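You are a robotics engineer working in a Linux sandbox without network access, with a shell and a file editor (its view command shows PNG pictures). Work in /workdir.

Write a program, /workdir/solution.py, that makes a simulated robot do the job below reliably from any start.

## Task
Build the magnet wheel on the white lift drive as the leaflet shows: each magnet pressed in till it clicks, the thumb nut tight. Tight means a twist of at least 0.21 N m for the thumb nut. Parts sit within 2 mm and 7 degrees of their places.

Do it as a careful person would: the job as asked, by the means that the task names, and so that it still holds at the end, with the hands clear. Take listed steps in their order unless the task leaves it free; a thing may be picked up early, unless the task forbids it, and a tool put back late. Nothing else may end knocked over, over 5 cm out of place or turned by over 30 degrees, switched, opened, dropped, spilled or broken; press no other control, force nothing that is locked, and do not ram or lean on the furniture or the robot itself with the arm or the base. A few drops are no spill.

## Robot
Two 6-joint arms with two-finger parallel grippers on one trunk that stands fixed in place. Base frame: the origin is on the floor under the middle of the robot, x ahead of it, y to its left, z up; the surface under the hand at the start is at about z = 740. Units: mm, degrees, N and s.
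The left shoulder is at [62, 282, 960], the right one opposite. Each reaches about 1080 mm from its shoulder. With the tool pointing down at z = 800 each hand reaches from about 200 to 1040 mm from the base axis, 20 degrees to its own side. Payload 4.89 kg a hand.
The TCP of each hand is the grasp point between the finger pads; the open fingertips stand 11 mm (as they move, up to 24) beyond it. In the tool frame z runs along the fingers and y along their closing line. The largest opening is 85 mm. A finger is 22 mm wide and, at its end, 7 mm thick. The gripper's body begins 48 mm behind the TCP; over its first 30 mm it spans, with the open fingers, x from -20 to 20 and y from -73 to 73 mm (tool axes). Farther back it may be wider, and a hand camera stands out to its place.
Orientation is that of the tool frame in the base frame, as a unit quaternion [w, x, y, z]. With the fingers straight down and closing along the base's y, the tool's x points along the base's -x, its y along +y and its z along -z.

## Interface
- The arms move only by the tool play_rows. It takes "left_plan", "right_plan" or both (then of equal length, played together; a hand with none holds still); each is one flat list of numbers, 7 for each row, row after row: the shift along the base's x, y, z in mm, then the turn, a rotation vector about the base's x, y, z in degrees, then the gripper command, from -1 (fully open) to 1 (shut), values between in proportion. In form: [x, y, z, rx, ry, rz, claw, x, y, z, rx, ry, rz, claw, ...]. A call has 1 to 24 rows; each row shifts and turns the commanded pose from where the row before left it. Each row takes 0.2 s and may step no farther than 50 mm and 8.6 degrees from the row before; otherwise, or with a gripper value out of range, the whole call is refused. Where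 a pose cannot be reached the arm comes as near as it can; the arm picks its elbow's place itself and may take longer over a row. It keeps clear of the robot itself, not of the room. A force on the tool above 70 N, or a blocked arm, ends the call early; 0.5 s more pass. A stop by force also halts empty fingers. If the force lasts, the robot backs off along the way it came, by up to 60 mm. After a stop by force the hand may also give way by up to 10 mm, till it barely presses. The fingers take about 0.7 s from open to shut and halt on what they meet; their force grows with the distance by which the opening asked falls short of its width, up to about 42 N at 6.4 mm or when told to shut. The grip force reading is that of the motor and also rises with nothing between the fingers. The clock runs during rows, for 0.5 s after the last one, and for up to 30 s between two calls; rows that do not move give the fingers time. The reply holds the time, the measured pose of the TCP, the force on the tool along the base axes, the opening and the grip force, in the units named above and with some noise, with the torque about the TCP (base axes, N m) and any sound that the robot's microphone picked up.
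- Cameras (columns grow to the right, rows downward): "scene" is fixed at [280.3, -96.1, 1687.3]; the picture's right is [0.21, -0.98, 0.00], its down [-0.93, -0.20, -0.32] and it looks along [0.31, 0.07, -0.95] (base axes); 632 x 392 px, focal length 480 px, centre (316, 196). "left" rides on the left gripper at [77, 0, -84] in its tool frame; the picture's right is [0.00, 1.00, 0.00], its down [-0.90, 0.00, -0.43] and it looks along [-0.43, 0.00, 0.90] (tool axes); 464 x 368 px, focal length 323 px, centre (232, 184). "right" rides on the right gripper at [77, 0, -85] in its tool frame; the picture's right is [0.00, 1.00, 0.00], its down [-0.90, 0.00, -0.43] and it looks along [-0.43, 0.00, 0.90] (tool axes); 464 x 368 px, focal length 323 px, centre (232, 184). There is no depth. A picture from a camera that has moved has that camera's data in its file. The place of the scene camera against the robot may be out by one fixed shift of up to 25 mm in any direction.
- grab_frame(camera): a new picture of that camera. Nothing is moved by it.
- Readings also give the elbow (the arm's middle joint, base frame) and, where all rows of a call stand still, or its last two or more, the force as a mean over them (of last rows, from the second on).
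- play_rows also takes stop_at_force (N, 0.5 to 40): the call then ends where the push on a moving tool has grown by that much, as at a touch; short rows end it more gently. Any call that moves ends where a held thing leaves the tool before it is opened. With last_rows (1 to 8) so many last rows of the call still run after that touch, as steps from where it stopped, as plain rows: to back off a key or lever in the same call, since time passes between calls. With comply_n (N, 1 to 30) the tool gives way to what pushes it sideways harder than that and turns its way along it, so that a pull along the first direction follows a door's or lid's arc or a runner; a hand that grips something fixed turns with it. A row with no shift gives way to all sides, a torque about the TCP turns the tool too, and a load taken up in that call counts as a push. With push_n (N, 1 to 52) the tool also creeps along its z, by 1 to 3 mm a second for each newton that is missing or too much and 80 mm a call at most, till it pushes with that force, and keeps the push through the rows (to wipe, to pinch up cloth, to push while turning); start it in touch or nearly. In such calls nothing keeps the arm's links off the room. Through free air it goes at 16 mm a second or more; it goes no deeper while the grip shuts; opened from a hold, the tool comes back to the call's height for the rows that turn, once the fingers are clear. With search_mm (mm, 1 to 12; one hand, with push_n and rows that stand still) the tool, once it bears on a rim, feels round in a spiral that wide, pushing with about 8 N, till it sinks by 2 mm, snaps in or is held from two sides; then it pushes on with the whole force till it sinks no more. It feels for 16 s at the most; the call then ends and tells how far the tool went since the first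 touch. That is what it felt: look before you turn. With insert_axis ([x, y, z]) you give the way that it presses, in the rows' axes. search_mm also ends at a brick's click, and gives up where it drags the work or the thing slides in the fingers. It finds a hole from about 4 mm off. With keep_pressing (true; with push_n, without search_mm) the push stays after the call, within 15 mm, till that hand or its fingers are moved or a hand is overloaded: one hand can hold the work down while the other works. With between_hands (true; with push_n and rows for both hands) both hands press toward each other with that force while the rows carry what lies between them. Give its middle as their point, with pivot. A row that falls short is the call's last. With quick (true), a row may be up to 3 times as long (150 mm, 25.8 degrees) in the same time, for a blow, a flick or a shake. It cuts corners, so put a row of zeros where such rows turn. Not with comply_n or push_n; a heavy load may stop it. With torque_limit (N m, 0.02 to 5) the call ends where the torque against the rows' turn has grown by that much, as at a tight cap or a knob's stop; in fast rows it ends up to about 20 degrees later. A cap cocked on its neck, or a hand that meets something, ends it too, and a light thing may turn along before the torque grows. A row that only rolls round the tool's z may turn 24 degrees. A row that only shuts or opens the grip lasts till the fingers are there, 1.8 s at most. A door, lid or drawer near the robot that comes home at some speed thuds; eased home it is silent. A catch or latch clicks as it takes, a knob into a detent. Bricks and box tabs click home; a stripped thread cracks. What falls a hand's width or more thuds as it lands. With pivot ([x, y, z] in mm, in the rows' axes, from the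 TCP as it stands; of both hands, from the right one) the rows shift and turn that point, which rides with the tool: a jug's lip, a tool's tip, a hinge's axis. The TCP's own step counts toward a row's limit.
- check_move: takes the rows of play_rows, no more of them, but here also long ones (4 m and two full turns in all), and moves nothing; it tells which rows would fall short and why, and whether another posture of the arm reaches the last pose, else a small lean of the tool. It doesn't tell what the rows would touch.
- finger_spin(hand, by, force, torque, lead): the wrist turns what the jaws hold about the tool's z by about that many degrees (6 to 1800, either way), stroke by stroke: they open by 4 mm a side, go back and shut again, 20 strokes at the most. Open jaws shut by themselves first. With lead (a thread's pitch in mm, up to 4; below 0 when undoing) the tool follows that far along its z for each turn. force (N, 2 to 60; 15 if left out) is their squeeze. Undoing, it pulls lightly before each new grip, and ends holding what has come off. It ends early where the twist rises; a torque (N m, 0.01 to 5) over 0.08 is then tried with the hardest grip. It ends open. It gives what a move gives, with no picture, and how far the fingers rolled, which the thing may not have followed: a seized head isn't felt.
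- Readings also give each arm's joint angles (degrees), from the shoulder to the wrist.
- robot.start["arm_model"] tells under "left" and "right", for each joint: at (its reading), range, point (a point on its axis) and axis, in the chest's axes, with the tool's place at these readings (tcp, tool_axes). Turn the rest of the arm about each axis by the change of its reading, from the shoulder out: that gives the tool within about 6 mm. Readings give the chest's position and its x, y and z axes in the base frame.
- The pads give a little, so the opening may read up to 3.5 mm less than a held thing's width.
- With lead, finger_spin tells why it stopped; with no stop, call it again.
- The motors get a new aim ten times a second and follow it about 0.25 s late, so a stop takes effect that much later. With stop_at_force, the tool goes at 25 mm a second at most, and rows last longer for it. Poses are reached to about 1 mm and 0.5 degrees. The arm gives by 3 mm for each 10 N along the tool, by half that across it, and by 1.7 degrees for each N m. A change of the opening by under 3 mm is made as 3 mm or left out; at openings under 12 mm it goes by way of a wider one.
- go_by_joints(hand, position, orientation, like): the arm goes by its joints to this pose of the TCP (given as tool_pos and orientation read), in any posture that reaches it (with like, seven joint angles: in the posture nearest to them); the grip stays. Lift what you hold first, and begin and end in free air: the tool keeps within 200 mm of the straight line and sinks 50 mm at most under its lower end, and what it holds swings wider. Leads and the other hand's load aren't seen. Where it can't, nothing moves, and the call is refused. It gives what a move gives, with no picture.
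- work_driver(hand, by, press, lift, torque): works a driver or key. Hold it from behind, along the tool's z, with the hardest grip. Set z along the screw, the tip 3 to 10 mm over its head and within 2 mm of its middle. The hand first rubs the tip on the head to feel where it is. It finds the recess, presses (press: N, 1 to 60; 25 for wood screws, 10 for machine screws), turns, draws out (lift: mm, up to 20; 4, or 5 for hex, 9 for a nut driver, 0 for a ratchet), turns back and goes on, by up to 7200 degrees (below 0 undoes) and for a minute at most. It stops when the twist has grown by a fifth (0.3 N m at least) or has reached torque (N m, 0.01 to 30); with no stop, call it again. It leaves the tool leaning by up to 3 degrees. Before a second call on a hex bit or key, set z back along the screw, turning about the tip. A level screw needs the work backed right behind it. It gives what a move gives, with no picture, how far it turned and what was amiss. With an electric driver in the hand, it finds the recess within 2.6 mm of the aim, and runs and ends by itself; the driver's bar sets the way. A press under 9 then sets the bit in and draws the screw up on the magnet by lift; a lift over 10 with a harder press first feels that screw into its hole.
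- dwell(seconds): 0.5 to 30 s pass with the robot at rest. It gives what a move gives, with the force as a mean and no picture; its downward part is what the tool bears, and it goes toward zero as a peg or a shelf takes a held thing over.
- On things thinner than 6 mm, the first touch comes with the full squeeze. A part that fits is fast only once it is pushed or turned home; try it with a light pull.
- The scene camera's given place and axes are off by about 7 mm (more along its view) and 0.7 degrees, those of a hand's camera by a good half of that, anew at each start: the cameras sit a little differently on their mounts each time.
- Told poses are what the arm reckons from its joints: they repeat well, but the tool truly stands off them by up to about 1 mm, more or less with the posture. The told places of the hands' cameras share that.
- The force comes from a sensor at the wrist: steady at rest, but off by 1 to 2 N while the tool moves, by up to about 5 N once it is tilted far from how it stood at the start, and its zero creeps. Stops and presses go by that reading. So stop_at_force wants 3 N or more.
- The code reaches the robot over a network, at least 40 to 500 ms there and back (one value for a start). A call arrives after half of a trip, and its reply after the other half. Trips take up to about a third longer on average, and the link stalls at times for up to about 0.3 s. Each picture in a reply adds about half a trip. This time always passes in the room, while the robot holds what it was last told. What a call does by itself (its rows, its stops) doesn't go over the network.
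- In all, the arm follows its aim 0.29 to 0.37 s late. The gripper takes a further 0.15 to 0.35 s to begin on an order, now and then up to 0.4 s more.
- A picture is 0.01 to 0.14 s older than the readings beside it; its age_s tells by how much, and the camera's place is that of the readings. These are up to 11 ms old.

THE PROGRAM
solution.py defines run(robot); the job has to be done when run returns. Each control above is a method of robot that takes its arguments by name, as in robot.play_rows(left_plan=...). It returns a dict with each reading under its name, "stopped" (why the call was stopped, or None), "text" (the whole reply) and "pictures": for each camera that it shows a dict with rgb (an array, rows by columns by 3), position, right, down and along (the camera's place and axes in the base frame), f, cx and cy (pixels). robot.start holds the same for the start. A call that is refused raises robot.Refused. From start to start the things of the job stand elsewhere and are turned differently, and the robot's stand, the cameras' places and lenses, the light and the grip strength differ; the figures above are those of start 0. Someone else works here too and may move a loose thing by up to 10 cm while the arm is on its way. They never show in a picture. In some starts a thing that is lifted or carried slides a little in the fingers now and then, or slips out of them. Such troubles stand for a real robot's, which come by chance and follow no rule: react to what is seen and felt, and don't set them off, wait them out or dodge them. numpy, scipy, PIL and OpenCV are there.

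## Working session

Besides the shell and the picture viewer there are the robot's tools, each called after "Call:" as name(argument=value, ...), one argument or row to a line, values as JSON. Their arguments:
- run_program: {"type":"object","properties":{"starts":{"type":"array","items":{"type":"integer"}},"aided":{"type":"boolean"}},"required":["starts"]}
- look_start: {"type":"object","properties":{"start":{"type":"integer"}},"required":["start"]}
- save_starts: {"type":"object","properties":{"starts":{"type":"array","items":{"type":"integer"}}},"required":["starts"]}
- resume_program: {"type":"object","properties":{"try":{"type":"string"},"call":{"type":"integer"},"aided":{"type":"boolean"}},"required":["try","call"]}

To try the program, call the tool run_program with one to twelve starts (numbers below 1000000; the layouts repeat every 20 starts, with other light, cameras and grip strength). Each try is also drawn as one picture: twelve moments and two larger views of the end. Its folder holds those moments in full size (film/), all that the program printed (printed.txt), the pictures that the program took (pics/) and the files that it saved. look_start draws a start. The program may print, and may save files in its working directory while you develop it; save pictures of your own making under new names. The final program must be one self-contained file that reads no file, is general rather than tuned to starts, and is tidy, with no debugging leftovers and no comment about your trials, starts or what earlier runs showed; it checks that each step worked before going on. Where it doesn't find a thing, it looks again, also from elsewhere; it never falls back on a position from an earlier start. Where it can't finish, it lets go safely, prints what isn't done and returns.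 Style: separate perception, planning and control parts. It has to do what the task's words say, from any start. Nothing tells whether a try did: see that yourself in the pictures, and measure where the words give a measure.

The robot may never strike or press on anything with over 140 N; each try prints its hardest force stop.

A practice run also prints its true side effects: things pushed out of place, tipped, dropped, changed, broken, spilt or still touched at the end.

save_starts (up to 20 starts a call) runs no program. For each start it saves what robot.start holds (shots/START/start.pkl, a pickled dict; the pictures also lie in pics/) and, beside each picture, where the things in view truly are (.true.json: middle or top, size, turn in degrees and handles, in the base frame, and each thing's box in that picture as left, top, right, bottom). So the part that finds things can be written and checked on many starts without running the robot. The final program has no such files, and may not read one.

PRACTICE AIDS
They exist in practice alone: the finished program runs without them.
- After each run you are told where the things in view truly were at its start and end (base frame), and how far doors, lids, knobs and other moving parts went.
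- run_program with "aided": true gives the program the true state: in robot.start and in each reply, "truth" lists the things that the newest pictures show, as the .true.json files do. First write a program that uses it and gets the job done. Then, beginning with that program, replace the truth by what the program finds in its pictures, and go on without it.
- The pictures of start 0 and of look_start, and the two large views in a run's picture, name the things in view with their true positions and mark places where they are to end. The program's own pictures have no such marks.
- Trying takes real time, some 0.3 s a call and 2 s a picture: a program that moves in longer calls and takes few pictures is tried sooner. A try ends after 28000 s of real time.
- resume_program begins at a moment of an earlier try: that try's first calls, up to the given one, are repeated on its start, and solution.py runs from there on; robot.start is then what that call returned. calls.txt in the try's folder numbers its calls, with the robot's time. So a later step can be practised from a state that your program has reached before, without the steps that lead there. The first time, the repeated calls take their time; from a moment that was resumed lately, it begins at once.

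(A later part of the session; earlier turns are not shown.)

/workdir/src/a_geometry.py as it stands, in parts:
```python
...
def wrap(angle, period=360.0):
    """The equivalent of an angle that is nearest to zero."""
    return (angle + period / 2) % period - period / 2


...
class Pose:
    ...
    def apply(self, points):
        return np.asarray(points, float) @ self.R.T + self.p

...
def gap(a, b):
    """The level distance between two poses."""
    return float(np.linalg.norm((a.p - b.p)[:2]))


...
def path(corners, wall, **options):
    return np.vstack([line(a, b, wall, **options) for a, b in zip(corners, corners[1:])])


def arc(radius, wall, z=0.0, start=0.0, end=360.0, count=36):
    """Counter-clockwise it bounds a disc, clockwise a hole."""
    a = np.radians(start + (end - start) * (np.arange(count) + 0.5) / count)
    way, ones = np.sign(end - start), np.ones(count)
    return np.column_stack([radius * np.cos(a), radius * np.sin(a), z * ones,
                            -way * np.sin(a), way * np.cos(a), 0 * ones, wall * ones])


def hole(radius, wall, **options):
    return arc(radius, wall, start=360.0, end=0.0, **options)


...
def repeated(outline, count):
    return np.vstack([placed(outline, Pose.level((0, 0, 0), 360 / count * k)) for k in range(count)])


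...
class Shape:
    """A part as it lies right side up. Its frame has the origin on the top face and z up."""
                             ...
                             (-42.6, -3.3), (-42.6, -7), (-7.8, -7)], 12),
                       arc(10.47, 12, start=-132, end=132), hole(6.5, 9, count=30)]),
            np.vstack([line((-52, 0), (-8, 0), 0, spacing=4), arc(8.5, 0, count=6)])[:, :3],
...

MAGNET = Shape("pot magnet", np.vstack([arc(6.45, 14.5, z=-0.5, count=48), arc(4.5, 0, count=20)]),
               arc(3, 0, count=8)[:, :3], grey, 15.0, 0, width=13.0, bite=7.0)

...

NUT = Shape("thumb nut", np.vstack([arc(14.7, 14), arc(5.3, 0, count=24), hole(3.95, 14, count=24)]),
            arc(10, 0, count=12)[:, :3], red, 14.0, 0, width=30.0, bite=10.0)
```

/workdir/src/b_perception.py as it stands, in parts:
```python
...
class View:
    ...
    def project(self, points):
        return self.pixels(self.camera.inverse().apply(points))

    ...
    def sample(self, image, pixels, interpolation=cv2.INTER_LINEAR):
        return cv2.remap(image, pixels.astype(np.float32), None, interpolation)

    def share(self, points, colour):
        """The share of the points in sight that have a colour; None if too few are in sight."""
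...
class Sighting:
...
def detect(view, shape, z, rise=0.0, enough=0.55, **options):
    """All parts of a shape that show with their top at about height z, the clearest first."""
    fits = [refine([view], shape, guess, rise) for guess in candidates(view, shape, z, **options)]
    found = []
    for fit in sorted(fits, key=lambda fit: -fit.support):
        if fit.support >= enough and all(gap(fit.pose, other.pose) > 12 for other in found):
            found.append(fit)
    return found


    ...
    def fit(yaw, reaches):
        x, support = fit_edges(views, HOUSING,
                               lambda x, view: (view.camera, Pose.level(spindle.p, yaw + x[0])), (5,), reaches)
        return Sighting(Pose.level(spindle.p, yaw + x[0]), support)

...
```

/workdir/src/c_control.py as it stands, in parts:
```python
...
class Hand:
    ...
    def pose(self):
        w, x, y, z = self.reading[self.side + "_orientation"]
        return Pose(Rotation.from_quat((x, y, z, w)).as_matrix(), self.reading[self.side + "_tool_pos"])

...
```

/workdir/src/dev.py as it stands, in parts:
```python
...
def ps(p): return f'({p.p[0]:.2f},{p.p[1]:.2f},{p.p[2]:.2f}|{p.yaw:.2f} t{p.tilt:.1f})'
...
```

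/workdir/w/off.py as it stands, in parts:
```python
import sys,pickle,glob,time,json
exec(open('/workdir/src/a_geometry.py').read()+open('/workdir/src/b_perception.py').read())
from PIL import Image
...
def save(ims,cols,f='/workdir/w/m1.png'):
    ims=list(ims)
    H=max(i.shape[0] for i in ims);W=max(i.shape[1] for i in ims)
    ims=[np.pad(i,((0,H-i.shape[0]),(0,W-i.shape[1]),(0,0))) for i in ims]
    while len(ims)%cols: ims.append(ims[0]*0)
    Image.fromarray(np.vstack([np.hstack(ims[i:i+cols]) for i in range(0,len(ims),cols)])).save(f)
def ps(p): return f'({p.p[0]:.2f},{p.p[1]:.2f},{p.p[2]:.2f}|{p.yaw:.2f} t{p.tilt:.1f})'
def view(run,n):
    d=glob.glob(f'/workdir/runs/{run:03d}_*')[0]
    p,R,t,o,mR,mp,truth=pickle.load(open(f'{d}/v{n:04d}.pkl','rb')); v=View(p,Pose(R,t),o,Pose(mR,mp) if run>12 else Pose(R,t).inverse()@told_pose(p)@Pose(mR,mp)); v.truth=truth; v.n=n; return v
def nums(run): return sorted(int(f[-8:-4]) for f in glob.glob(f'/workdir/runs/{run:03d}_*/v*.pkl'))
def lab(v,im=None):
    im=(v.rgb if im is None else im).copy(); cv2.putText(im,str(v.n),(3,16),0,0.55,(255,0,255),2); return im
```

```bash
cd /workdir; sed -i "s/^def view(run,n):/def view(run,n,st='*'):/; s#d=glob.glob(f'/workdir/runs/{run:03d}_\*')\[0\]#d=glob.glob(f'/workdir/runs/{run:03d}_start{st}')[0]#; s/^def nums(run):/def nums(run,st='*'):/; s#runs/{run:03d}_\*/v\*.pkl#runs/{run:03d}_start{st}/v*.pkl#" w/off.py; tail -4 w/off.py; ls runs/013_start0 | head -20; for s in 0 1 2 3; do echo == $s; grep -n -B1 'survey' runs/013_start$s/log.txt | grep grab | tr '\n' ' '; tail -1 runs/013_start$s/log.txt | cut -c1-60; done; cat shots/0/pics/*scene*.true.json | python3 -c "
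import json,sys
d=json.load(sys.stdin)
print(type(d)); print(json.dumps(d)[:1500])"
```

```text
    p,R,t,o,mR,mp,truth=pickle.load(open(f'{d}/v{n:04d}.pkl','rb')); v=View(p,Pose(R,t),o,Pose(mR,mp) if run>12 else Pose(R,t).inverse()@told_pose(p)@Pose(mR,mp)); v.truth=truth; v.n=n; return v
def nums(run,st='*'): return sorted(int(f[-8:-4]) for f in glob.glob(f'/workdir/runs/{run:03d}_start{st}/v*.pkl'))
def lab(v,im=None):
    im=(v.rgb if im is None else im).copy(); cv2.putText(im,str(v.n),(3,16),0,0.55,(255,0,255),2); return im
calls.txt
film
film.png
log.txt
pics
printed.txt
solution.py
v0002.pkl
v0004.pkl
v0009.pkl
v0011.pkl
v0013.pkl
v0015.pkl
v0017.pkl
v0020.pkl
v0025.pkl
v0027.pkl
v0029.pkl
v0031.pkl
v0033.pkl
== 0
38-#35 grab right 71-#52 grab left 407-#257 grab right 417-#261 grab right 427-#265 grab right 432-#267 grab right 443-#271 grab right STUCK too many setbacks
== 1
38-#35 grab right 68-#50 grab left 356-#220 grab right 407-#249 grab right 421-#253 grab right 429-#255 grab right 437-#257 grab right 444-#259 grab right 451-#262 grab left STUCK no thumb nut is to be found
== 2
38-#35 grab right 69-#50 grab left #253 658.0 play r n11  [519.4, -370.0, 959.7] y-0.2 t0.3 F[0
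== 3
38-#35 grab right 71-#51 grab left 200-#124 grab left 203-#126 grab left #267 732.0 play r n13  [519.7, -370.4, 960.1] y-0.0 t0.2 F[-
<class 'dict'>
{"time_s": 0.0, "things": [{"name": "lift drive", "centre": [576.0, 21.0, 772.0], "size": [172.0, 184.0, 65.0], "yaw": 98.0, "tilt": 0, "foot_top_z": [740.0, 805.0], "box": [245, 140, 337, 233]}, {"name": "wheel hub", "centre": [664.0, -174.0, 751.0], "size": [50.0, 58.0, 15.0], "yaw": -83.0, "tilt": 0, "foot_top_z": [744.0, 759.0], "box": [380, 153, 405, 180]}, {"name": "wheel arm", "centre": [543.0, 312.0, 750.0], "size": [63.0, 21.0, 12.0], "yaw": -86.0, "tilt": 0, "foot_top_z": [744.0, 756.0], "box": [138, 168, 170, 180]}, {"name": "wheel arm", "centre": [543.0, 208.0, 750.0], "size": [63.0, 21.0, 12.0], "yaw": 84.0, "tilt": 0, "foot_top_z": [744.0, 756.0], "box": [187, 174, 217, 190]}, {"name": "wheel arm", "centre": [605.0, 312.0, 750.0], "size": [63.0, 21.0, 12.0], "yaw": -96.0, "tilt": 0, "foot_top_z": [744.0, 756.0], "box": [148, 139, 178, 155]}, {"name": "wheel arm", "centre": [605.0, 208.0, 750.0], "size": [63.0, 21.0, 12.0], "yaw": 95.0, "tilt": 0, "foot_top_z": [744.0, 756.0], "box": [195, 149, 226, 161]}, {"name": "wheel arm", "centre": [667.0, 312.0, 750.0], "size": [63.0, 21.0, 12.0], "yaw": -82.0, "tilt": 0, "foot_top_z": [744.0, 756.0], "box": [157, 116, 187, 127]}, {"name": "wheel arm", "centre": [667.0, 208.0, 750.0], "size": [63.0, 21.0, 12.0], "yaw": 88.0, "tilt": 0, "foot_top_z": [744.0, 756.0], "box": [203, 123, 233, 137]}, {"name": "clamp disc", "centre": [655.0, -250.0, 749.0], "size": [44.0, 42.0, 10.0], "yaw": -97.0, "tilt": 0, "foot_top_z": [744.0
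```

```bash
cd /workdir; grep -E 'survey|found|SETBACK|STEP' runs/013_start0/log.txt | cut -c1-150 | tail -60
```

```text
STEP fit_arm (0,)
  survey wheel arm (670.06,290.74,754.81|-81.88 t0.0) 1.0
  survey wheel arm (545.04,228.23,755.74|83.98 t0.0) 1.0
  survey wheel arm (667.71,228.30,755.17|88.13 t0.0) 1.0
  survey wheel arm (602.91,290.61,754.76|-96.00 t0.0) 0.99
  survey wheel arm (603.22,228.08,754.93|95.23 t0.0) 0.99
  survey wheel arm (544.46,290.59,754.82|-85.82 t0.0) 0.99
  found wheel arm [('(669.83,291.05,755.67|-82.00 t0.0)', 1.0)] for (670.06,290.74,754.81|-81.88 t0.0)
STEP fit_arm (1,)
  found wheel arm [('(545.05,228.91,755.71|83.94 t0.0)', 1.0)] for (545.04,228.23,755.74|83.98 t0.0)
STEP fit_arm (2,)
  found wheel arm [('(667.69,228.74,754.99|88.04 t0.0)', 1.0)] for (667.71,228.30,755.17|88.13 t0.0)
STEP fit_arm (3,)
  found wheel arm [('(602.88,291.05,755.63|-96.00 t0.0)', 1.0)] for (602.91,290.61,754.76|-96.00 t0.0)
STEP fit_arm (4,)
  found wheel arm [('(602.91,228.85,755.47|95.16 t0.0)', 1.0)] for (603.22,228.08,754.93|95.23 t0.0)
STEP fit_arm (5,)
  found wheel arm [('(544.28,291.14,755.63|-85.95 t0.0)', 1.0)] for (544.46,290.59,754.82|-85.82 t0.0)
STEP fit_magnet (0,)
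  found pot magnet [('(535.71,-280.10,758.86|-0.00 t0.0)', 0.86)] for (535.69,-280.39,758.40|-0.00 t0.0)
STEP fit_magnet (1,)
  found pot magnet [('(581.23,-285.96,758.94|-0.00 t0.0)', 0.89)] for (580.88,-286.06,759.45|-0.00 t0.0)
STEP fit_magnet (2,)
  found pot magnet [('(594.00,-186.88,759.03|-0.00 t0.0)', 0.88)] for (593.78,-187.24,759.67|-0.00 t0.0)
STEP fit_magnet (3,)
  found pot magnet [('(541.67,-230.83,758.89|-0.00 t0.0)', 0.89)] for (542.21,-230.54,758.30|-0.00 t0.0)
STEP fit_magnet (4,)
  found pot magnet [('(587.63,-236.76,758.97|-0.00 t0.0)', 0.94)] for (587.24,-236.55,759.52|-0.00 t0.0)
STEP fit_magnet (5,)
  found pot magnet [] for (651.94,-251.15,758.30|-0.00 t0.0)
SETBACK the pot magnet isn't where it was
STEP fit_magnet (5,)
  survey pot magnet (651.77,-251.20,758.25|-0.00 t0.0) 0.69
  survey clamp disc (653.63,-251.19,754.37|-0.00 t0.0) 1.0
  survey thumb nut (645.22,-318.58,758.00|-0.00 t0.0) 0.68
  found pot magnet [] for (651.77,-251.20,758.25|-0.00 t0.0)
SETBACK the pot magnet isn't where it was
STEP fit_magnet (5,)
  survey pot magnet (651.75,-251.12,758.00|-0.00 t0.0) 0.72
  survey clamp disc (653.73,-251.21,754.09|-0.00 t0.0) 1.0
  survey thumb nut (645.35,-318.57,757.80|-0.00 t0.0) 0.68
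  found pot magnet [] for (651.75,-251.12,758.00|-0.00 t0.0)
SETBACK the pot magnet isn't where it was
STEP fit_magnet (5,)
  survey pot magnet (652.09,-251.12,758.14|-0.00 t0.0) 0.64
  survey clamp disc (653.97,-251.22,754.24|-0.00 t0.0) 1.0
  survey thumb nut (645.59,-318.58,758.01|-0.00 t0.0) 0.68
  survey pot magnet (586.92,-195.81,761.16|-0.00 t0.0) 0.7
  survey pot magnet (580.65,-242.73,761.16|-0.00 t0.0) 0.65
  survey clamp disc (653.18,-251.89,754.25|-0.00 t0.0) 1.0
  survey thumb nut (644.94,-319.00,758.13|-0.00 t0.0) 0.69
  found pot magnet [] for (586.92,-195.81,761.16|-0.00 t0.0)
SETBACK the pot magnet isn't where it was
STEP fit_magnet (5,)
  survey pot magnet (780.59,-120.53,758.70|-0.00 t0.0) 0.65
  survey pot magnet (651.71,-251.13,758.24|-0.00 t0.0) 0.62
  survey clamp disc (653.59,-251.28,754.43|-0.00 t0.0) 1.0
  survey thumb nut (645.48,-318.71,757.86|-0.00 t0.0) 0.68
  found pot magnet [] for (780.59,-120.53,758.70|-0.00 t0.0)
SETBACK the pot magnet isn't where it was
```

```bash
cd /workdir/w; cat > p1.py <<'E'
from off import *
ims=[]
for st,n in ((0,35),(0,257),(1,249),(2,35)):
    v=view(13,n,st); ims.append(lab(v,cv2.resize(v.rgb,None,fx=2,fy=2,interpolation=cv2.INTER_CUBIC)))
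save(ims,2)
E
python3 p1.py
```

```text
(no output)
```

View /workdir/w/m1.png

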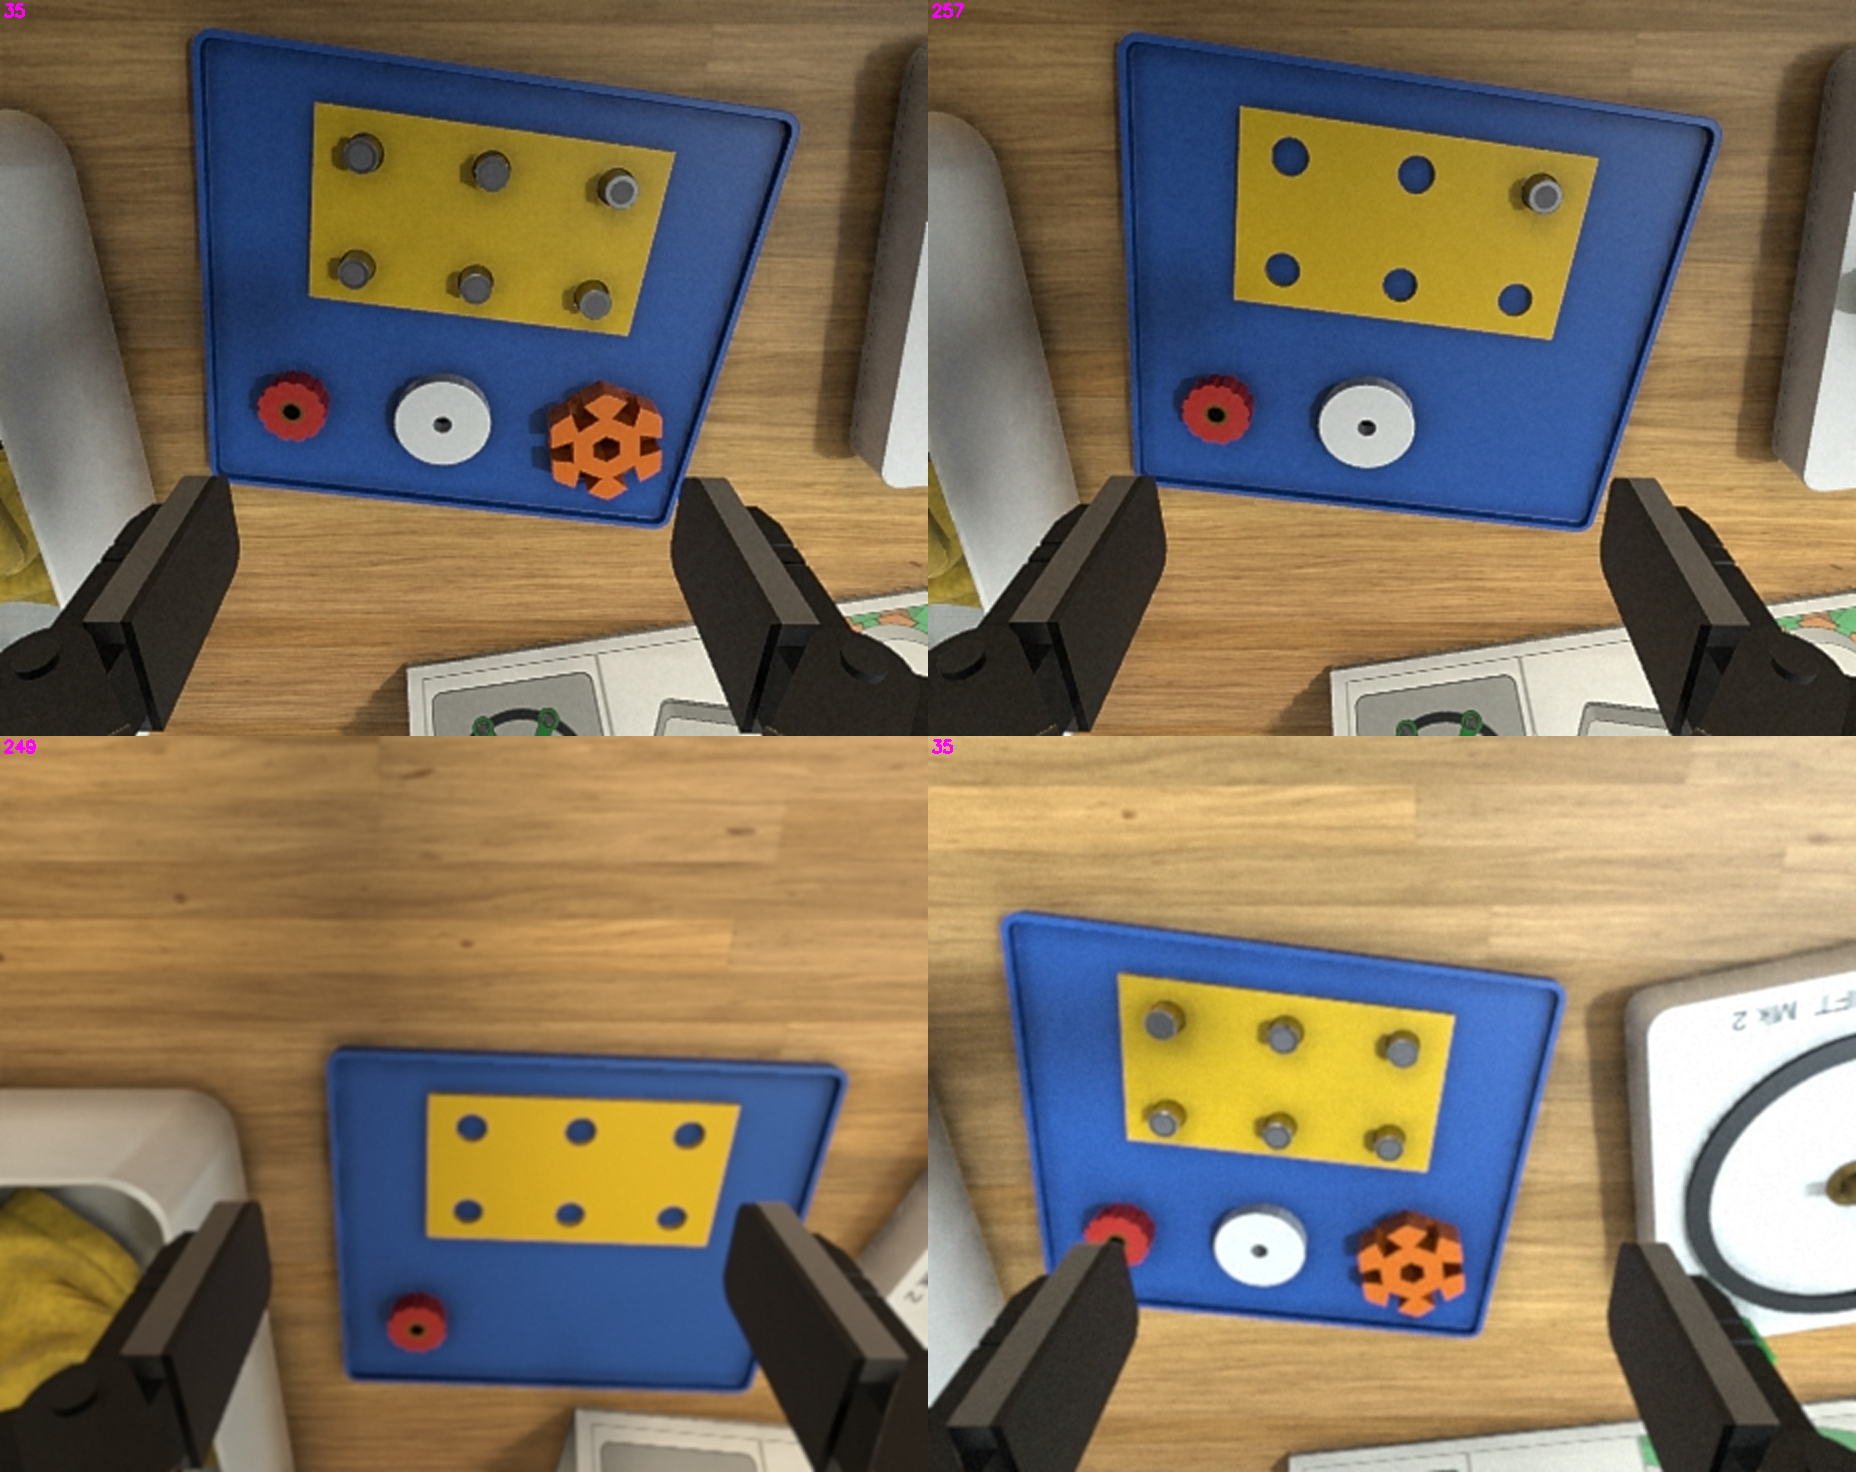

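```bash
cd /workdir/w; cat > p2.py <<'E'
from off import *
import re
def found(run,st,name):
    out=[];last=None
    for l in open(glob.glob(f'/workdir/runs/{run:03d}_start{st}')[0]+'/log.txt'):
        m=re.match(r'#(\d+) grab',l)
        if m: last=int(m.group(1))
        if l.startswith('  found '+name):
            m=re.search(r'\(([-\d.]+),([-\d.]+),([-\d.]+)\|',l)
            if '[]' not in l: out.append((last,np.array([float(x) for x in m.groups()])))
    return out
def crop(v,p,r,sc):
    u=v.project(np.array([p]))[0]; 
    M=np.array([[sc,0,-(u[0]-r)*sc],[0,sc,-(u[1]-r)*sc]],np.float32)
    return cv2.warpAffine(v.rgb,M,(2*r*sc,2*r*sc),flags=cv2.INTER_CUBIC)
if __name__=='__main__':
    ims=[]
    for st in range(4):
        fs=found(13,st,'pot magnet')[:6]
        for n,p in fs:
            v=view(13,n,st); ims.append(lab(v,crop(v,p,25,5)))
        while len(ims)%6: ims.append(ims[0]*0)
    for st in (2,3):
        for n,p in found(13,st,'thumb nut'):
            v=view(13,n,st); ims.append(lab(v,crop(v,p,42,3)))
    save(ims,6)
E
python3 p2.py
```

```text
(no output)
```

View /workdir/w/m1.png

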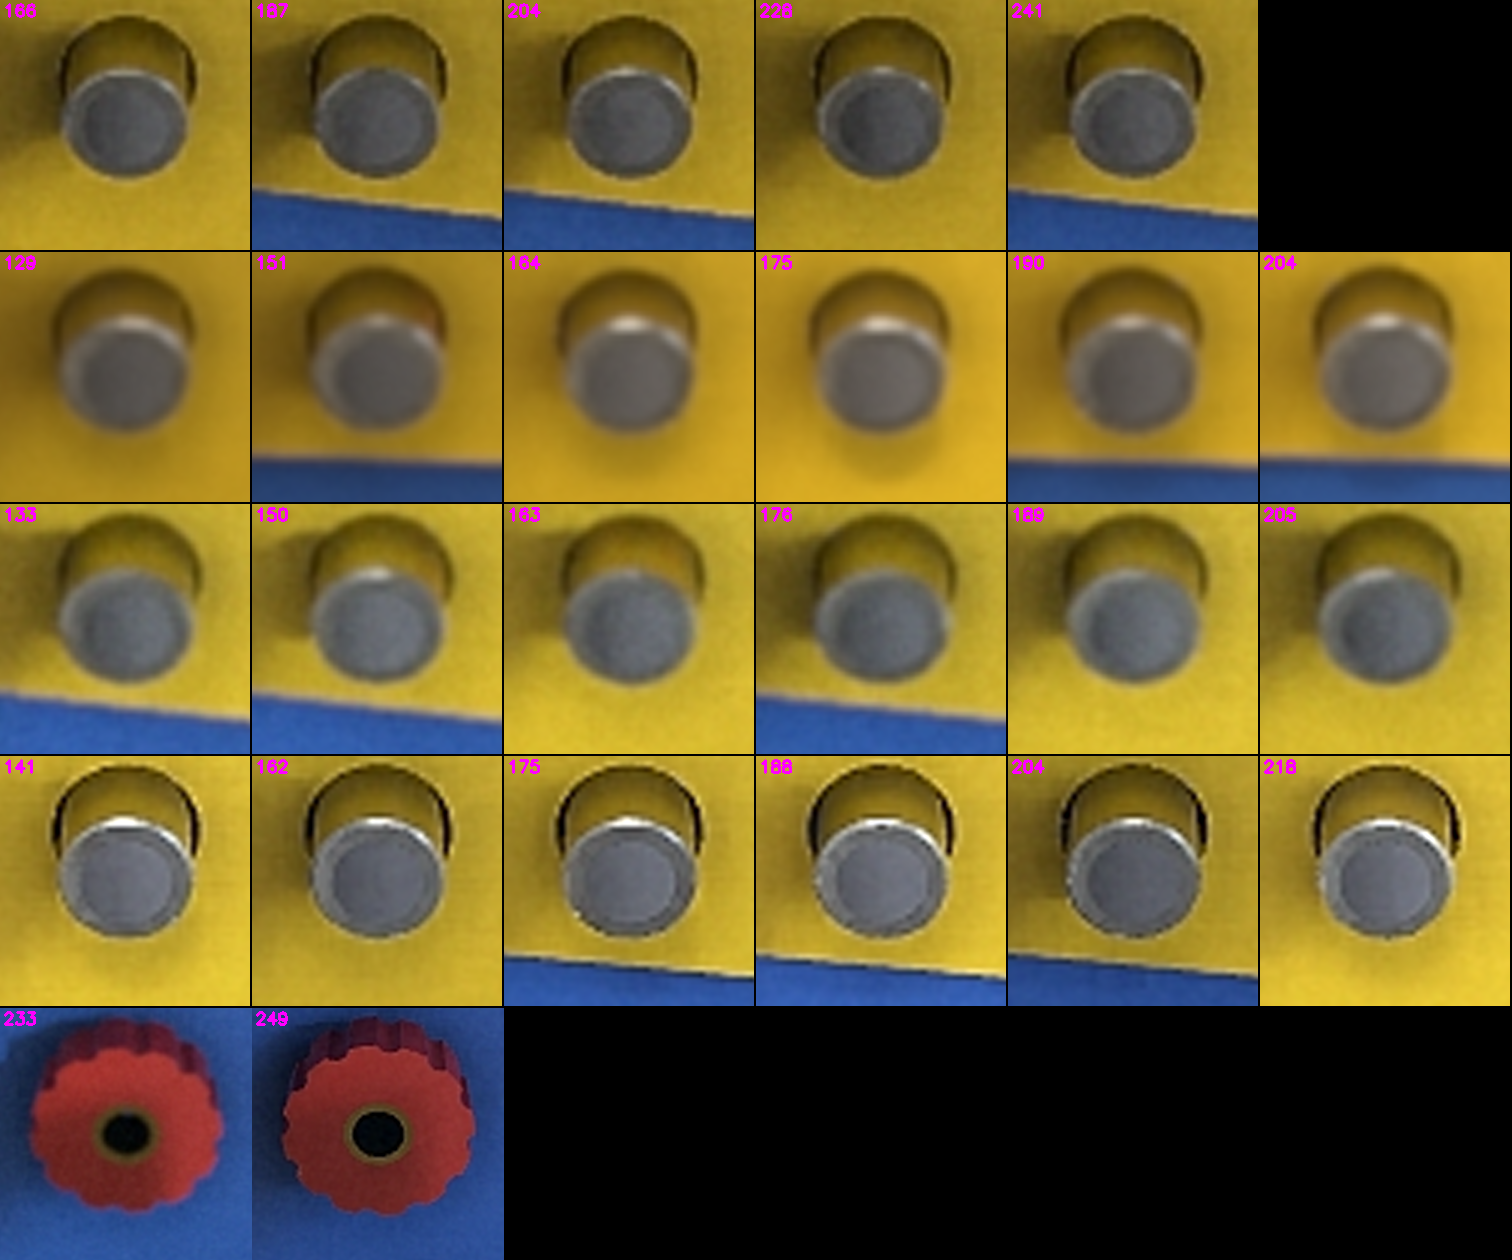

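```bash
cd /workdir/w; cat > p3.py <<'E'
from p2 import *
n,p=found(13,3,'thumb nut')[0]; v=view(13,n,3)
p[2]=758
th=np.radians(np.arange(0,360,0.5)); r=np.arange(2,18,0.05)
T,Rr=np.meshgrid(th,r)
P=np.dstack([p[0]+Rr*np.cos(T),p[1]+Rr*np.sin(T),np.full_like(T,p[2])])
im=v.sample(v.rgb,v.project(P),cv2.INTER_CUBIC)
f=im.astype(float); g=np.linalg.norm(np.gradient(cv2.GaussianBlur(f,(0,0),2),axis=0),axis=2)
k=np.argmax(g*((r>13)&(r<16))[:,None],axis=0); rr=r[k]
F=np.fft.rfft(rr)/len(rr)*2
print([(i,round(abs(F[i]),2),round(np.degrees(-np.angle(F[i]))/max(i,1),1)) for i in range(0,45) if abs(F[i])>0.04])
ph=np.degrees(-np.angle(F[14]))/14
a=wrap(np.degrees(th)-ph,360/14)
for b in np.arange(-12,13,2): print(b,np.median(rr[abs(a-b)<1]).round(2),end='; ')
print(); 
for lo,hi in ((3,4.6),(4.7,6.5)): print(np.median(r[np.argmax(g*((r>lo)&(r<hi))[:,None],axis=0)]))
save([cv2.resize(im,None,fx=2,fy=2)],1)
E
python3 p3.py
```

```text
[(0, np.float64(29.28), np.float64(-0.0)), (1, np.float64(0.19), np.float64(8.3)), (2, np.float64(0.09), np.float64(-84.2)), (4, np.float64(0.04), np.float64(38.0)), (6, np.float64(0.05), np.float64(5.2)), (8, np.float64(0.05), np.float64(-9.6)), (11, np.float64(0.07), np.float64(-7.4)), (12, np.float64(0.59), np.float64(8.4)), (13, np.float64(0.08), np.float64(7.6)), (23, np.float64(0.05), np.float64(-7.3)), (24, np.float64(0.2), np.float64(1.3)), (38, np.float64(0.04), np.float64(4.0))]
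-12 14.7; -10 14.72; -8 14.77; -6 14.8; -4 14.77; -2 14.85; 0 14.85; 2 14.87; 4 14.75; 6 14.8; 8 14.8; 10 14.75; 12 14.77; 
3.999999999999993
5.2499999999999885
```

View /workdir/w/m1.png

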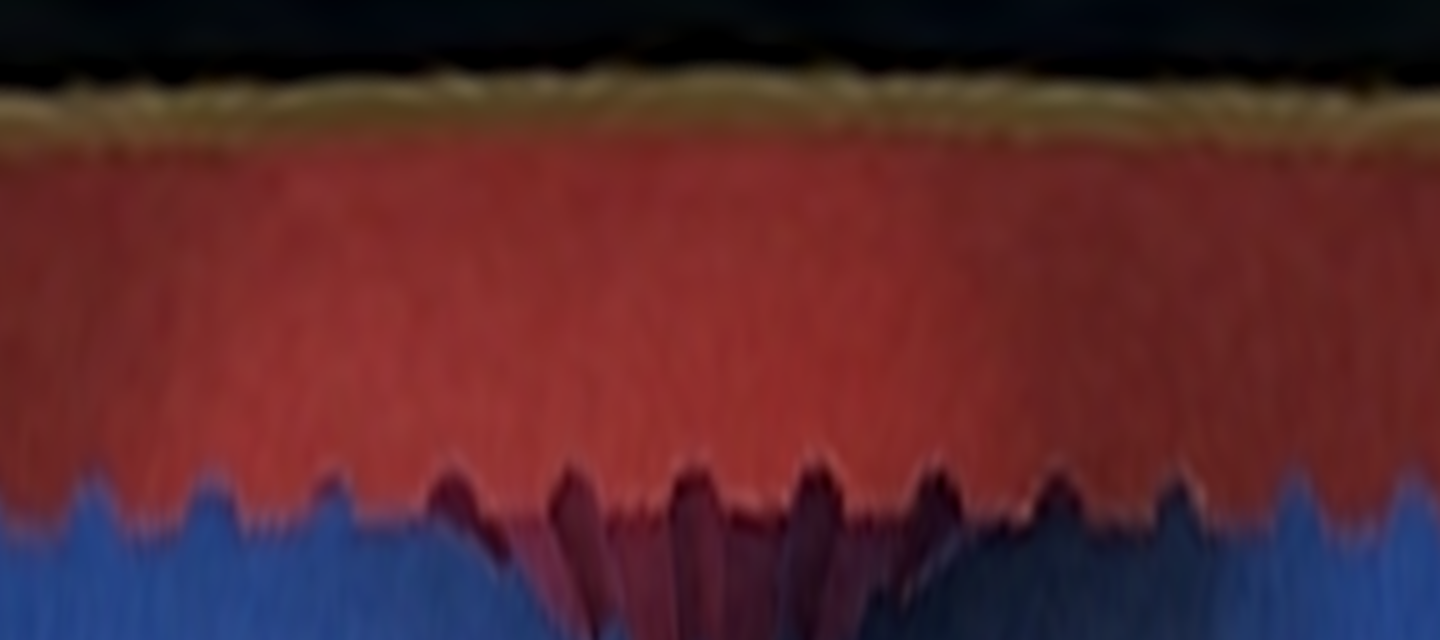

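```bash
cd /workdir/src; python3 - <<'E'
import re
s=open('a_geometry.py').read()
s=s.replace("hole(6.5, 9, count=30)","hole(6.5, 6, count=30)")
s=s.replace('''MAGNET = Shape("pot magnet", np.vstack([arc(6.45, 14.5, z=-0.5, count=48), arc(4.5, 0, count=20)]),
               arc(3, 0, count=8)[:, :3], grey, 15.0, 0, width=13.0, bite=7.0)''','''MAGNET = Shape("pot magnet", arc(6.45, 14.5, z=-0.5, count=48),
               np.vstack([arc(1.5, 0, count=4), arc(4, 0, count=10)])[:, :3], grey, 15.0, 0, width=13.0, bite=7.0)''')
s=s.replace('''NUT = Shape("thumb nut", np.vstack([arc(14.7, 14), arc(5.3, 0, count=24), hole(3.95, 14, count=24)]),
            arc(10, 0, count=12)[:, :3], red, 14.0, 0, width=30.0, bite=10.0)''','''NUT = Shape("thumb nut",
            repeated(np.vstack([path([(14.9, -1.9), (13.8, 0), (14.9, 1.9)], 14, margin=0.7),
                                arc(15.0, 14, start=9, end=21, count=3),
                                arc(5.25, 0, end=30, count=2), arc(4.0, 14, start=30, end=0, count=2)]), 12),
            arc(10, 0, count=12)[:, :3], red, 14.0, 30, width=29.5, bite=10.0)''')
open('a_geometry.py','w').write(s)
s=open('b_perception.py').read()
s=s.replace('''        if fit.support >= enough and all(gap(fit.pose, other.pose) > 12 for other in found):
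            found.append(fit)''','''        coloured = (view.share(fit.pose.apply(shape.face), shape.colour) or 0) >= 0.7
        if fit.support >= enough and coloured and all(gap(fit.pose, other.pose) > 12 for other in found):
            found.append(fit)''')
open('b_perception.py','w').write(s)
E
cd ../w; cat > p4.py <<'E'
from p2 import *
def surveys(run,st):
    out=[];last=None
    for l in open(glob.glob(f'/workdir/runs/{run:03d}_start{st}')[0]+'/log.txt'):
        m=re.match(r'#(\d+) grab right',l)
        if m: last=int(m.group(1))
        if l.startswith('  survey') and last and last not in out: out.append(last)
    return out
if __name__=='__main__':
  for st in range(4):
    for n in surveys(13,st)[:5]:
        v=view(13,n,st); print(st,n)
        for sh in (MAGNET,NUT):
            print('   ',sh.name,[(ps(f.pose)[:-6],round(f.support,2)) for f in detect(v,sh,744+sh.height,rise=2,enough=0.3,limit=20)])
    for sh in (MAGNET,NUT):
        print(sh.name,[round(f.support,2) for n,p in found(13,st,sh.name) for f in detect(view(13,n,st),sh,744+sh.height,rise=.5,near=p,radius=15,enough=.3)])
E
python3 p4.py
```

```text
0 35
    pot magnet [('(593.74,-187.23,759.76|-0.00', 1.0), ('(587.13,-236.52,759.72|-0.00', 0.97), ('(535.43,-280.25,759.20|-0.00', 0.93), ('(580.68,-285.97,759.92|-0.00', 0.92), ('(541.92,-230.62,759.06|-0.00', 0.89), ('(853.55,-229.42,758.65|-0.00', 0.7), ('(780.91,-122.78,758.66|-0.00', 0.69), ('(547.33,-182.92,758.70|-0.00', 0.56), ('(846.02,-192.97,758.47|-0.00', 0.55), ('(649.26,-250.70,758.29|-0.00', 0.42), ('(845.36,-96.93,758.42|-0.00', 0.39)]
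    thumb nut [('(644.94,-318.36,758.83|22.52', 0.78)]
0 49
    pot magnet [('(586.57,20.36,758.96|-0.00', 0.61), ('(672.28,18.37,758.78|-0.00', 0.59), ('(665.76,83.21,759.53|-0.00', 0.49), ('(672.95,0.50,759.11|-0.00', 0.48), ('(677.09,-19.62,759.48|-0.00', 0.45), ('(668.87,47.64,758.59|-0.00', 0.43), ('(495.17,49.48,759.17|-0.00', 0.43), ('(609.89,-45.66,759.54|-0.00', 0.43), ('(643.26,-13.72,759.31|-0.00', 0.4)]
    thumb nut []
0 257
    pot magnet [('(780.50,-120.35,758.73|-0.00', 0.68), ('(844.88,-193.03,759.28|-0.00', 0.64), ('(801.58,-175.13,759.72|-0.00', 0.64), ('(841.41,-115.23,759.05|-0.00', 0.58), ('(547.21,-183.09,758.71|-0.00', 0.56), ('(815.03,-176.31,759.07|-0.00', 0.43), ('(649.80,-253.11,758.75|-0.00', 0.39), ('(846.48,-90.21,758.30|-0.00', 0.38)]
    thumb nut [('(645.13,-318.49,758.30|22.50', 0.79)]
0 261
    pot magnet [('(844.58,-192.90,759.28|-0.00', 0.7), ('(851.96,-229.07,759.34|-0.00', 0.7), ('(780.60,-121.98,758.78|-0.00', 0.68), ('(808.88,-255.23,759.25|-0.00', 0.61), ('(547.03,-183.05,758.64|-0.00', 0.56), ('(841.94,-113.90,758.80|-0.00', 0.49), ('(815.18,-176.38,758.92|-0.00', 0.41), ('(843.20,-94.25,757.36|-0.00', 0.35), ('(649.07,-250.10,758.59|-0.00', 0.35)]
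    thumb nut [('(644.99,-318.41,758.43|22.76', 0.79)]
0 265
    pot magnet [('(852.97,-229.24,759.21|-0.00', 0.73), ('(845.35,-192.96,759.39|-0.00', 0.7), ('(801.80,-175.40,759.61|-0.00', 0.64), ('(805.93,-238.58,758.87|-0.00', 0.64), ('(780.78,-120.88,759.19|-0.00', 0.62), ('(545.87,-183.70,759.65|-0.00', 0.59), ('(841.75,-114.83,759.06|-0.00', 0.47), ('(815.01,-176.43,759.38|-0.00', 0.41), ('(649.36,-250.95,758.31|-0.00', 0.35), ('(678.03,-37.87,759.21|-0.00', 0.33), ('(846.30,-93.50,758.27|-0.00', 0.32)]
    thumb nut [('(645.34,-318.51,758.34|22.56', 0.79)]
pot magnet [0.98, 0.93, 0.95, 0.98, 0.98]
thumb nut []
1 35
    pot magnet [('(641.86,-135.80,759.58|-0.00', 1.0), ('(684.32,-236.94,759.77|-0.00', 0.98), ('(638.26,-235.53,759.92|-0.00', 0.98), ('(640.03,-185.64,759.64|-0.00', 0.98), ('(687.70,-137.14,759.66|-0.00', 0.86), ('(685.44,-187.20,759.87|-0.00', 0.76), ('(820.27,-151.94,759.22|-0.00', 0.55), ('(824.72,-116.90,758.93|-0.00', 0.49), ('(843.61,-152.84,759.09|-0.00', 0.43), ('(748.69,-196.41,758.02|-0.00', 0.32)]
    thumb nut [('(751.28,-262.98,760.08|-3.11', 0.66)]
1 47
    pot magnet [('(713.04,79.97,759.36|-0.00', 0.61), ('(765.08,139.96,759.17|-0.00', 0.52), ('(854.42,46.14,759.60|-0.00', 0.47), ('(798.79,90.56,760.02|-0.00', 0.46), ('(717.28,163.02,758.57|-0.00', 0.45), ('(686.25,-19.55,759.56|-0.00', 0.43), ('(786.25,48.55,758.57|-0.00', 0.34), ('(659.45,-10.69,758.26|-0.00', 0.33), ('(711.17,150.41,759.49|-0.00', 0.32), ('(774.29,49.66,759.67|-0.00', 0.31)]
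    thumb nut []
1 220
    pot magnet [('(640.77,-186.36,759.52|-0.00', 0.85), ('(820.64,-152.65,759.11|-0.00', 0.5), ('(843.61,-152.90,759.30|-0.00', 0.45), ('(748.96,-196.34,757.98|-0.00', 0.34)]
    thumb nut [('(751.87,-263.36,759.65|27.18', 0.68)]
1 249
    pot magnet [('(832.22,-62.11,758.55|-0.00', 0.53), ('(843.89,-153.24,759.10|-0.00', 0.45), ('(825.26,-112.53,759.08|-0.00', 0.45), ('(684.31,-392.05,759.12|-0.00', 0.43)]
    thumb nut [('(751.51,-263.47,760.13|-1.67', 0.72)]
1 253
    pot magnet [('(824.05,-125.19,758.72|-0.00', 0.49), ('(843.05,-152.83,759.47|-0.00', 0.45)]
    thumb nut [('(751.28,-263.21,760.21|27.16', 0.67)]
pot magnet [0.93, 0.8, 0.95, 0.95, 0.77, 0.77, 0.89]
thumb nut []
2 35
    pot magnet [('(597.73,-234.93,759.71|-0.00', 1.0), ('(642.74,-240.98,760.14|-0.00', 1.0), ('(584.77,-333.43,759.71|-0.00', 0.98), ('(629.79,-339.79,759.92|-0.00', 0.91), ('(636.12,-290.37,760.27|-0.00', 0.9), ('(591.43,-284.47,759.52|-0.00', 0.87), ('(828.95,-102.43,759.74|-0.00', 0.61), ('(845.93,-207.04,759.20|-0.00', 0.51), ('(832.05,-115.31,759.17|-0.00', 0.49), ('(578.82,-83.99,758.88|-0.00', 0.41), ('(687.41,-106.19,759.08|-0.00', 0.35), ('(746.90,-42.94,758.26|-0.00', 0.3)]
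    thumb nut []
2 47
    pot magnet [('(685.11,-31.68,759.04|-0.00', 0.82), ('(694.90,-40.76,758.71|-0.00', 0.52), ('(670.49,-32.29,759.89|-0.00', 0.43), ('(675.51,38.33,758.92|-0.00', 0.34), ('(664.66,-109.97,758.68|-0.00', 0.32), ('(590.60,-57.49,758.98|-0.00', 0.31), ('(724.79,6.28,759.40|-0.00', 0.31), ('(678.73,-108.10,759.05|-0.00', 0.3), ('(701.22,-98.66,759.65|-0.00', 0.3)]
    thumb nut []
pot magnet [0.98, 0.93, 0.95, 0.95, 0.98, 0.98]
thumb nut [0.82]
3 35
    pot magnet [('(581.42,-238.12,758.93|-0.00', 1.0), ('(587.42,-188.29,758.50|-0.00', 1.0), ('(592.93,-138.43,758.61|-0.00', 0.98), ('(638.20,-144.20,759.50|-0.00', 0.98), ('(632.63,-193.64,759.40|-0.00', 0.95), ('(626.74,-243.20,759.66|-0.00', 0.9), ('(796.51,-95.94,758.66|-0.00', 0.81), ('(667.36,-390.03,759.00|-0.00', 0.76), ('(788.48,-164.49,758.99|-0.00', 0.68), ('(840.94,-132.93,759.31|-0.00', 0.67), ('(835.05,-171.23,758.56|-0.00', 0.62), ('(646.90,-389.01,759.25|-0.00', 0.56), ('(842.60,-157.68,759.33|-0.00', 0.52), ('(694.38,-206.92,758.19|-0.00', 0.3)]
    thumb nut [('(692.16,-274.64,758.15|23.77', 0.8)]
3 48
    pot magnet [('(663.24,61.30,757.91|-0.00', 0.67), ('(609.03,167.91,759.87|-0.00', 0.53), ('(697.77,13.63,759.27|-0.00', 0.43), ('(657.99,-8.43,759.03|-0.00', 0.4), ('(711.21,98.06,758.79|-0.00', 0.37), ('(676.13,131.48,759.06|-0.00', 0.37), ('(624.49,-6.84,759.38|-0.00', 0.36)]
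    thumb nut []
pot magnet [0.93, 0.93, 0.91, 0.95, 1.0, 0.95]
thumb nut [0.98]
```

```bash
cd /workdir/w; cat > p5.py <<'E'
from p2 import *
def held(run,st,step):
    out=[];last=None;cur=None
    for l in open(glob.glob(f'/workdir/runs/{run:03d}_start{st}')[0]+'/log.txt'):
        m=re.match(r'#(\d+) grab',l)
        if m: last=int(m.group(1))
        if l.startswith('STEP'): cur=l.split()[1]
        if l.startswith('  held') and cur==step: out.append((last,l.strip()))
    return out
if __name__=='__main__':
  ims=[]
  for st in range(4):
    for n,l in held(13,st,'fit_magnet')[:6]:
        v=view(13,n,st); p=v.tool.apply((0,0,16.7)); ims.append(lab(v,crop(v,p,42,3))); print(st,n,l[:60])
    while len(ims)%6: ims.append(ims[0]*0)
  save(ims,6)
E
python3 p5.py
```

```text
0 171 held (0.61,0.30,-0.13|-0.00 t0.0) 0.75 free [ 2.43  0.37 -2.
0 193 held (0.65,-0.03,-0.10|-0.00 t0.0) 0.96 free [ 1.41 -0.01 -1
0 209 held (-0.17,-0.74,-0.05|0.00 t0.0) 0.88 free [ 1.15 -0.7  -1
0 233 held (0.41,-0.04,0.03|-0.00 t0.0) 0.73 free [ 0.33 -0.08  0.
0 246 held (-0.06,0.10,-0.08|0.00 t0.0) 0.81 free [ 1.22  0.07 -1.
1 134 held (-0.06,0.20,-0.03|0.00 t0.0) 0.8 free [ 1.45  0.47 -1.8
1 156 held (-0.54,-0.23,-0.03|-0.00 t0.0) 0.71 free [ 1.94 -0.02 -
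1 169 held (0.83,0.59,-0.13|-0.00 t0.0) 0.56 free [ 2.29  0.48 -2.
1 180 held (0.83,0.14,-0.12|0.00 t0.0) 0.68 free [ 2.34  0.25 -2.2
1 196 held (0.37,0.19,-0.06|0.00 t0.0) 0.64 free [ 2.51  0.57 -2.6
1 209 held (0.11,0.34,-0.10|-0.00 t0.0) 0.66 free [ 1.58  0.62 -1.
2 138 held (0.37,0.04,0.01|0.00 t0.0) 0.85 free [ 1.05 -0.03 -0.84
2 155 held (-0.06,-0.44,-0.10|0.00 t0.0) 0.9 free [ 1.37 -0.39 -1.
2 168 held (0.18,0.00,-0.04|0.00 t0.0) 0.63 free [ 2.84 -0.43 -2.6
2 181 held (0.40,0.08,-0.19|0.00 t0.0) 0.75 free [ 1.86  0.05 -1.9
2 195 held (0.51,-0.27,-0.13|0.00 t0.0) 0.88 free [ 1.98 -0.32 -1.
2 210 held (0.42,0.47,-0.15|-0.00 t0.0) 0.75 free [ 2.07  0.4  -1.
3 146 held (0.57,0.08,0.02|-0.00 t0.0) 0.65 free [0.78 0.08 0.06] 
3 167 held (-0.20,0.32,-0.07|-0.00 t0.0) 0.85 free [ 0.32  0.28 -0
3 180 held (-0.32,0.54,-0.07|-0.00 t0.0) 0.9 free [ 0.27  0.48 -0.
3 193 held (0.36,-0.12,-0.11|-0.00 t0.0) 0.73 free [ 1.68 -0.12 -1
3 209 held (-0.08,-0.26,-0.04|0.00 t0.0) 0.83 free [ 0.81 -0.3  -1
3 224 held (0.15,0.65,-0.16|-0.00 t0.0) 0.69 free [ 2.58  0.63 -3.
```

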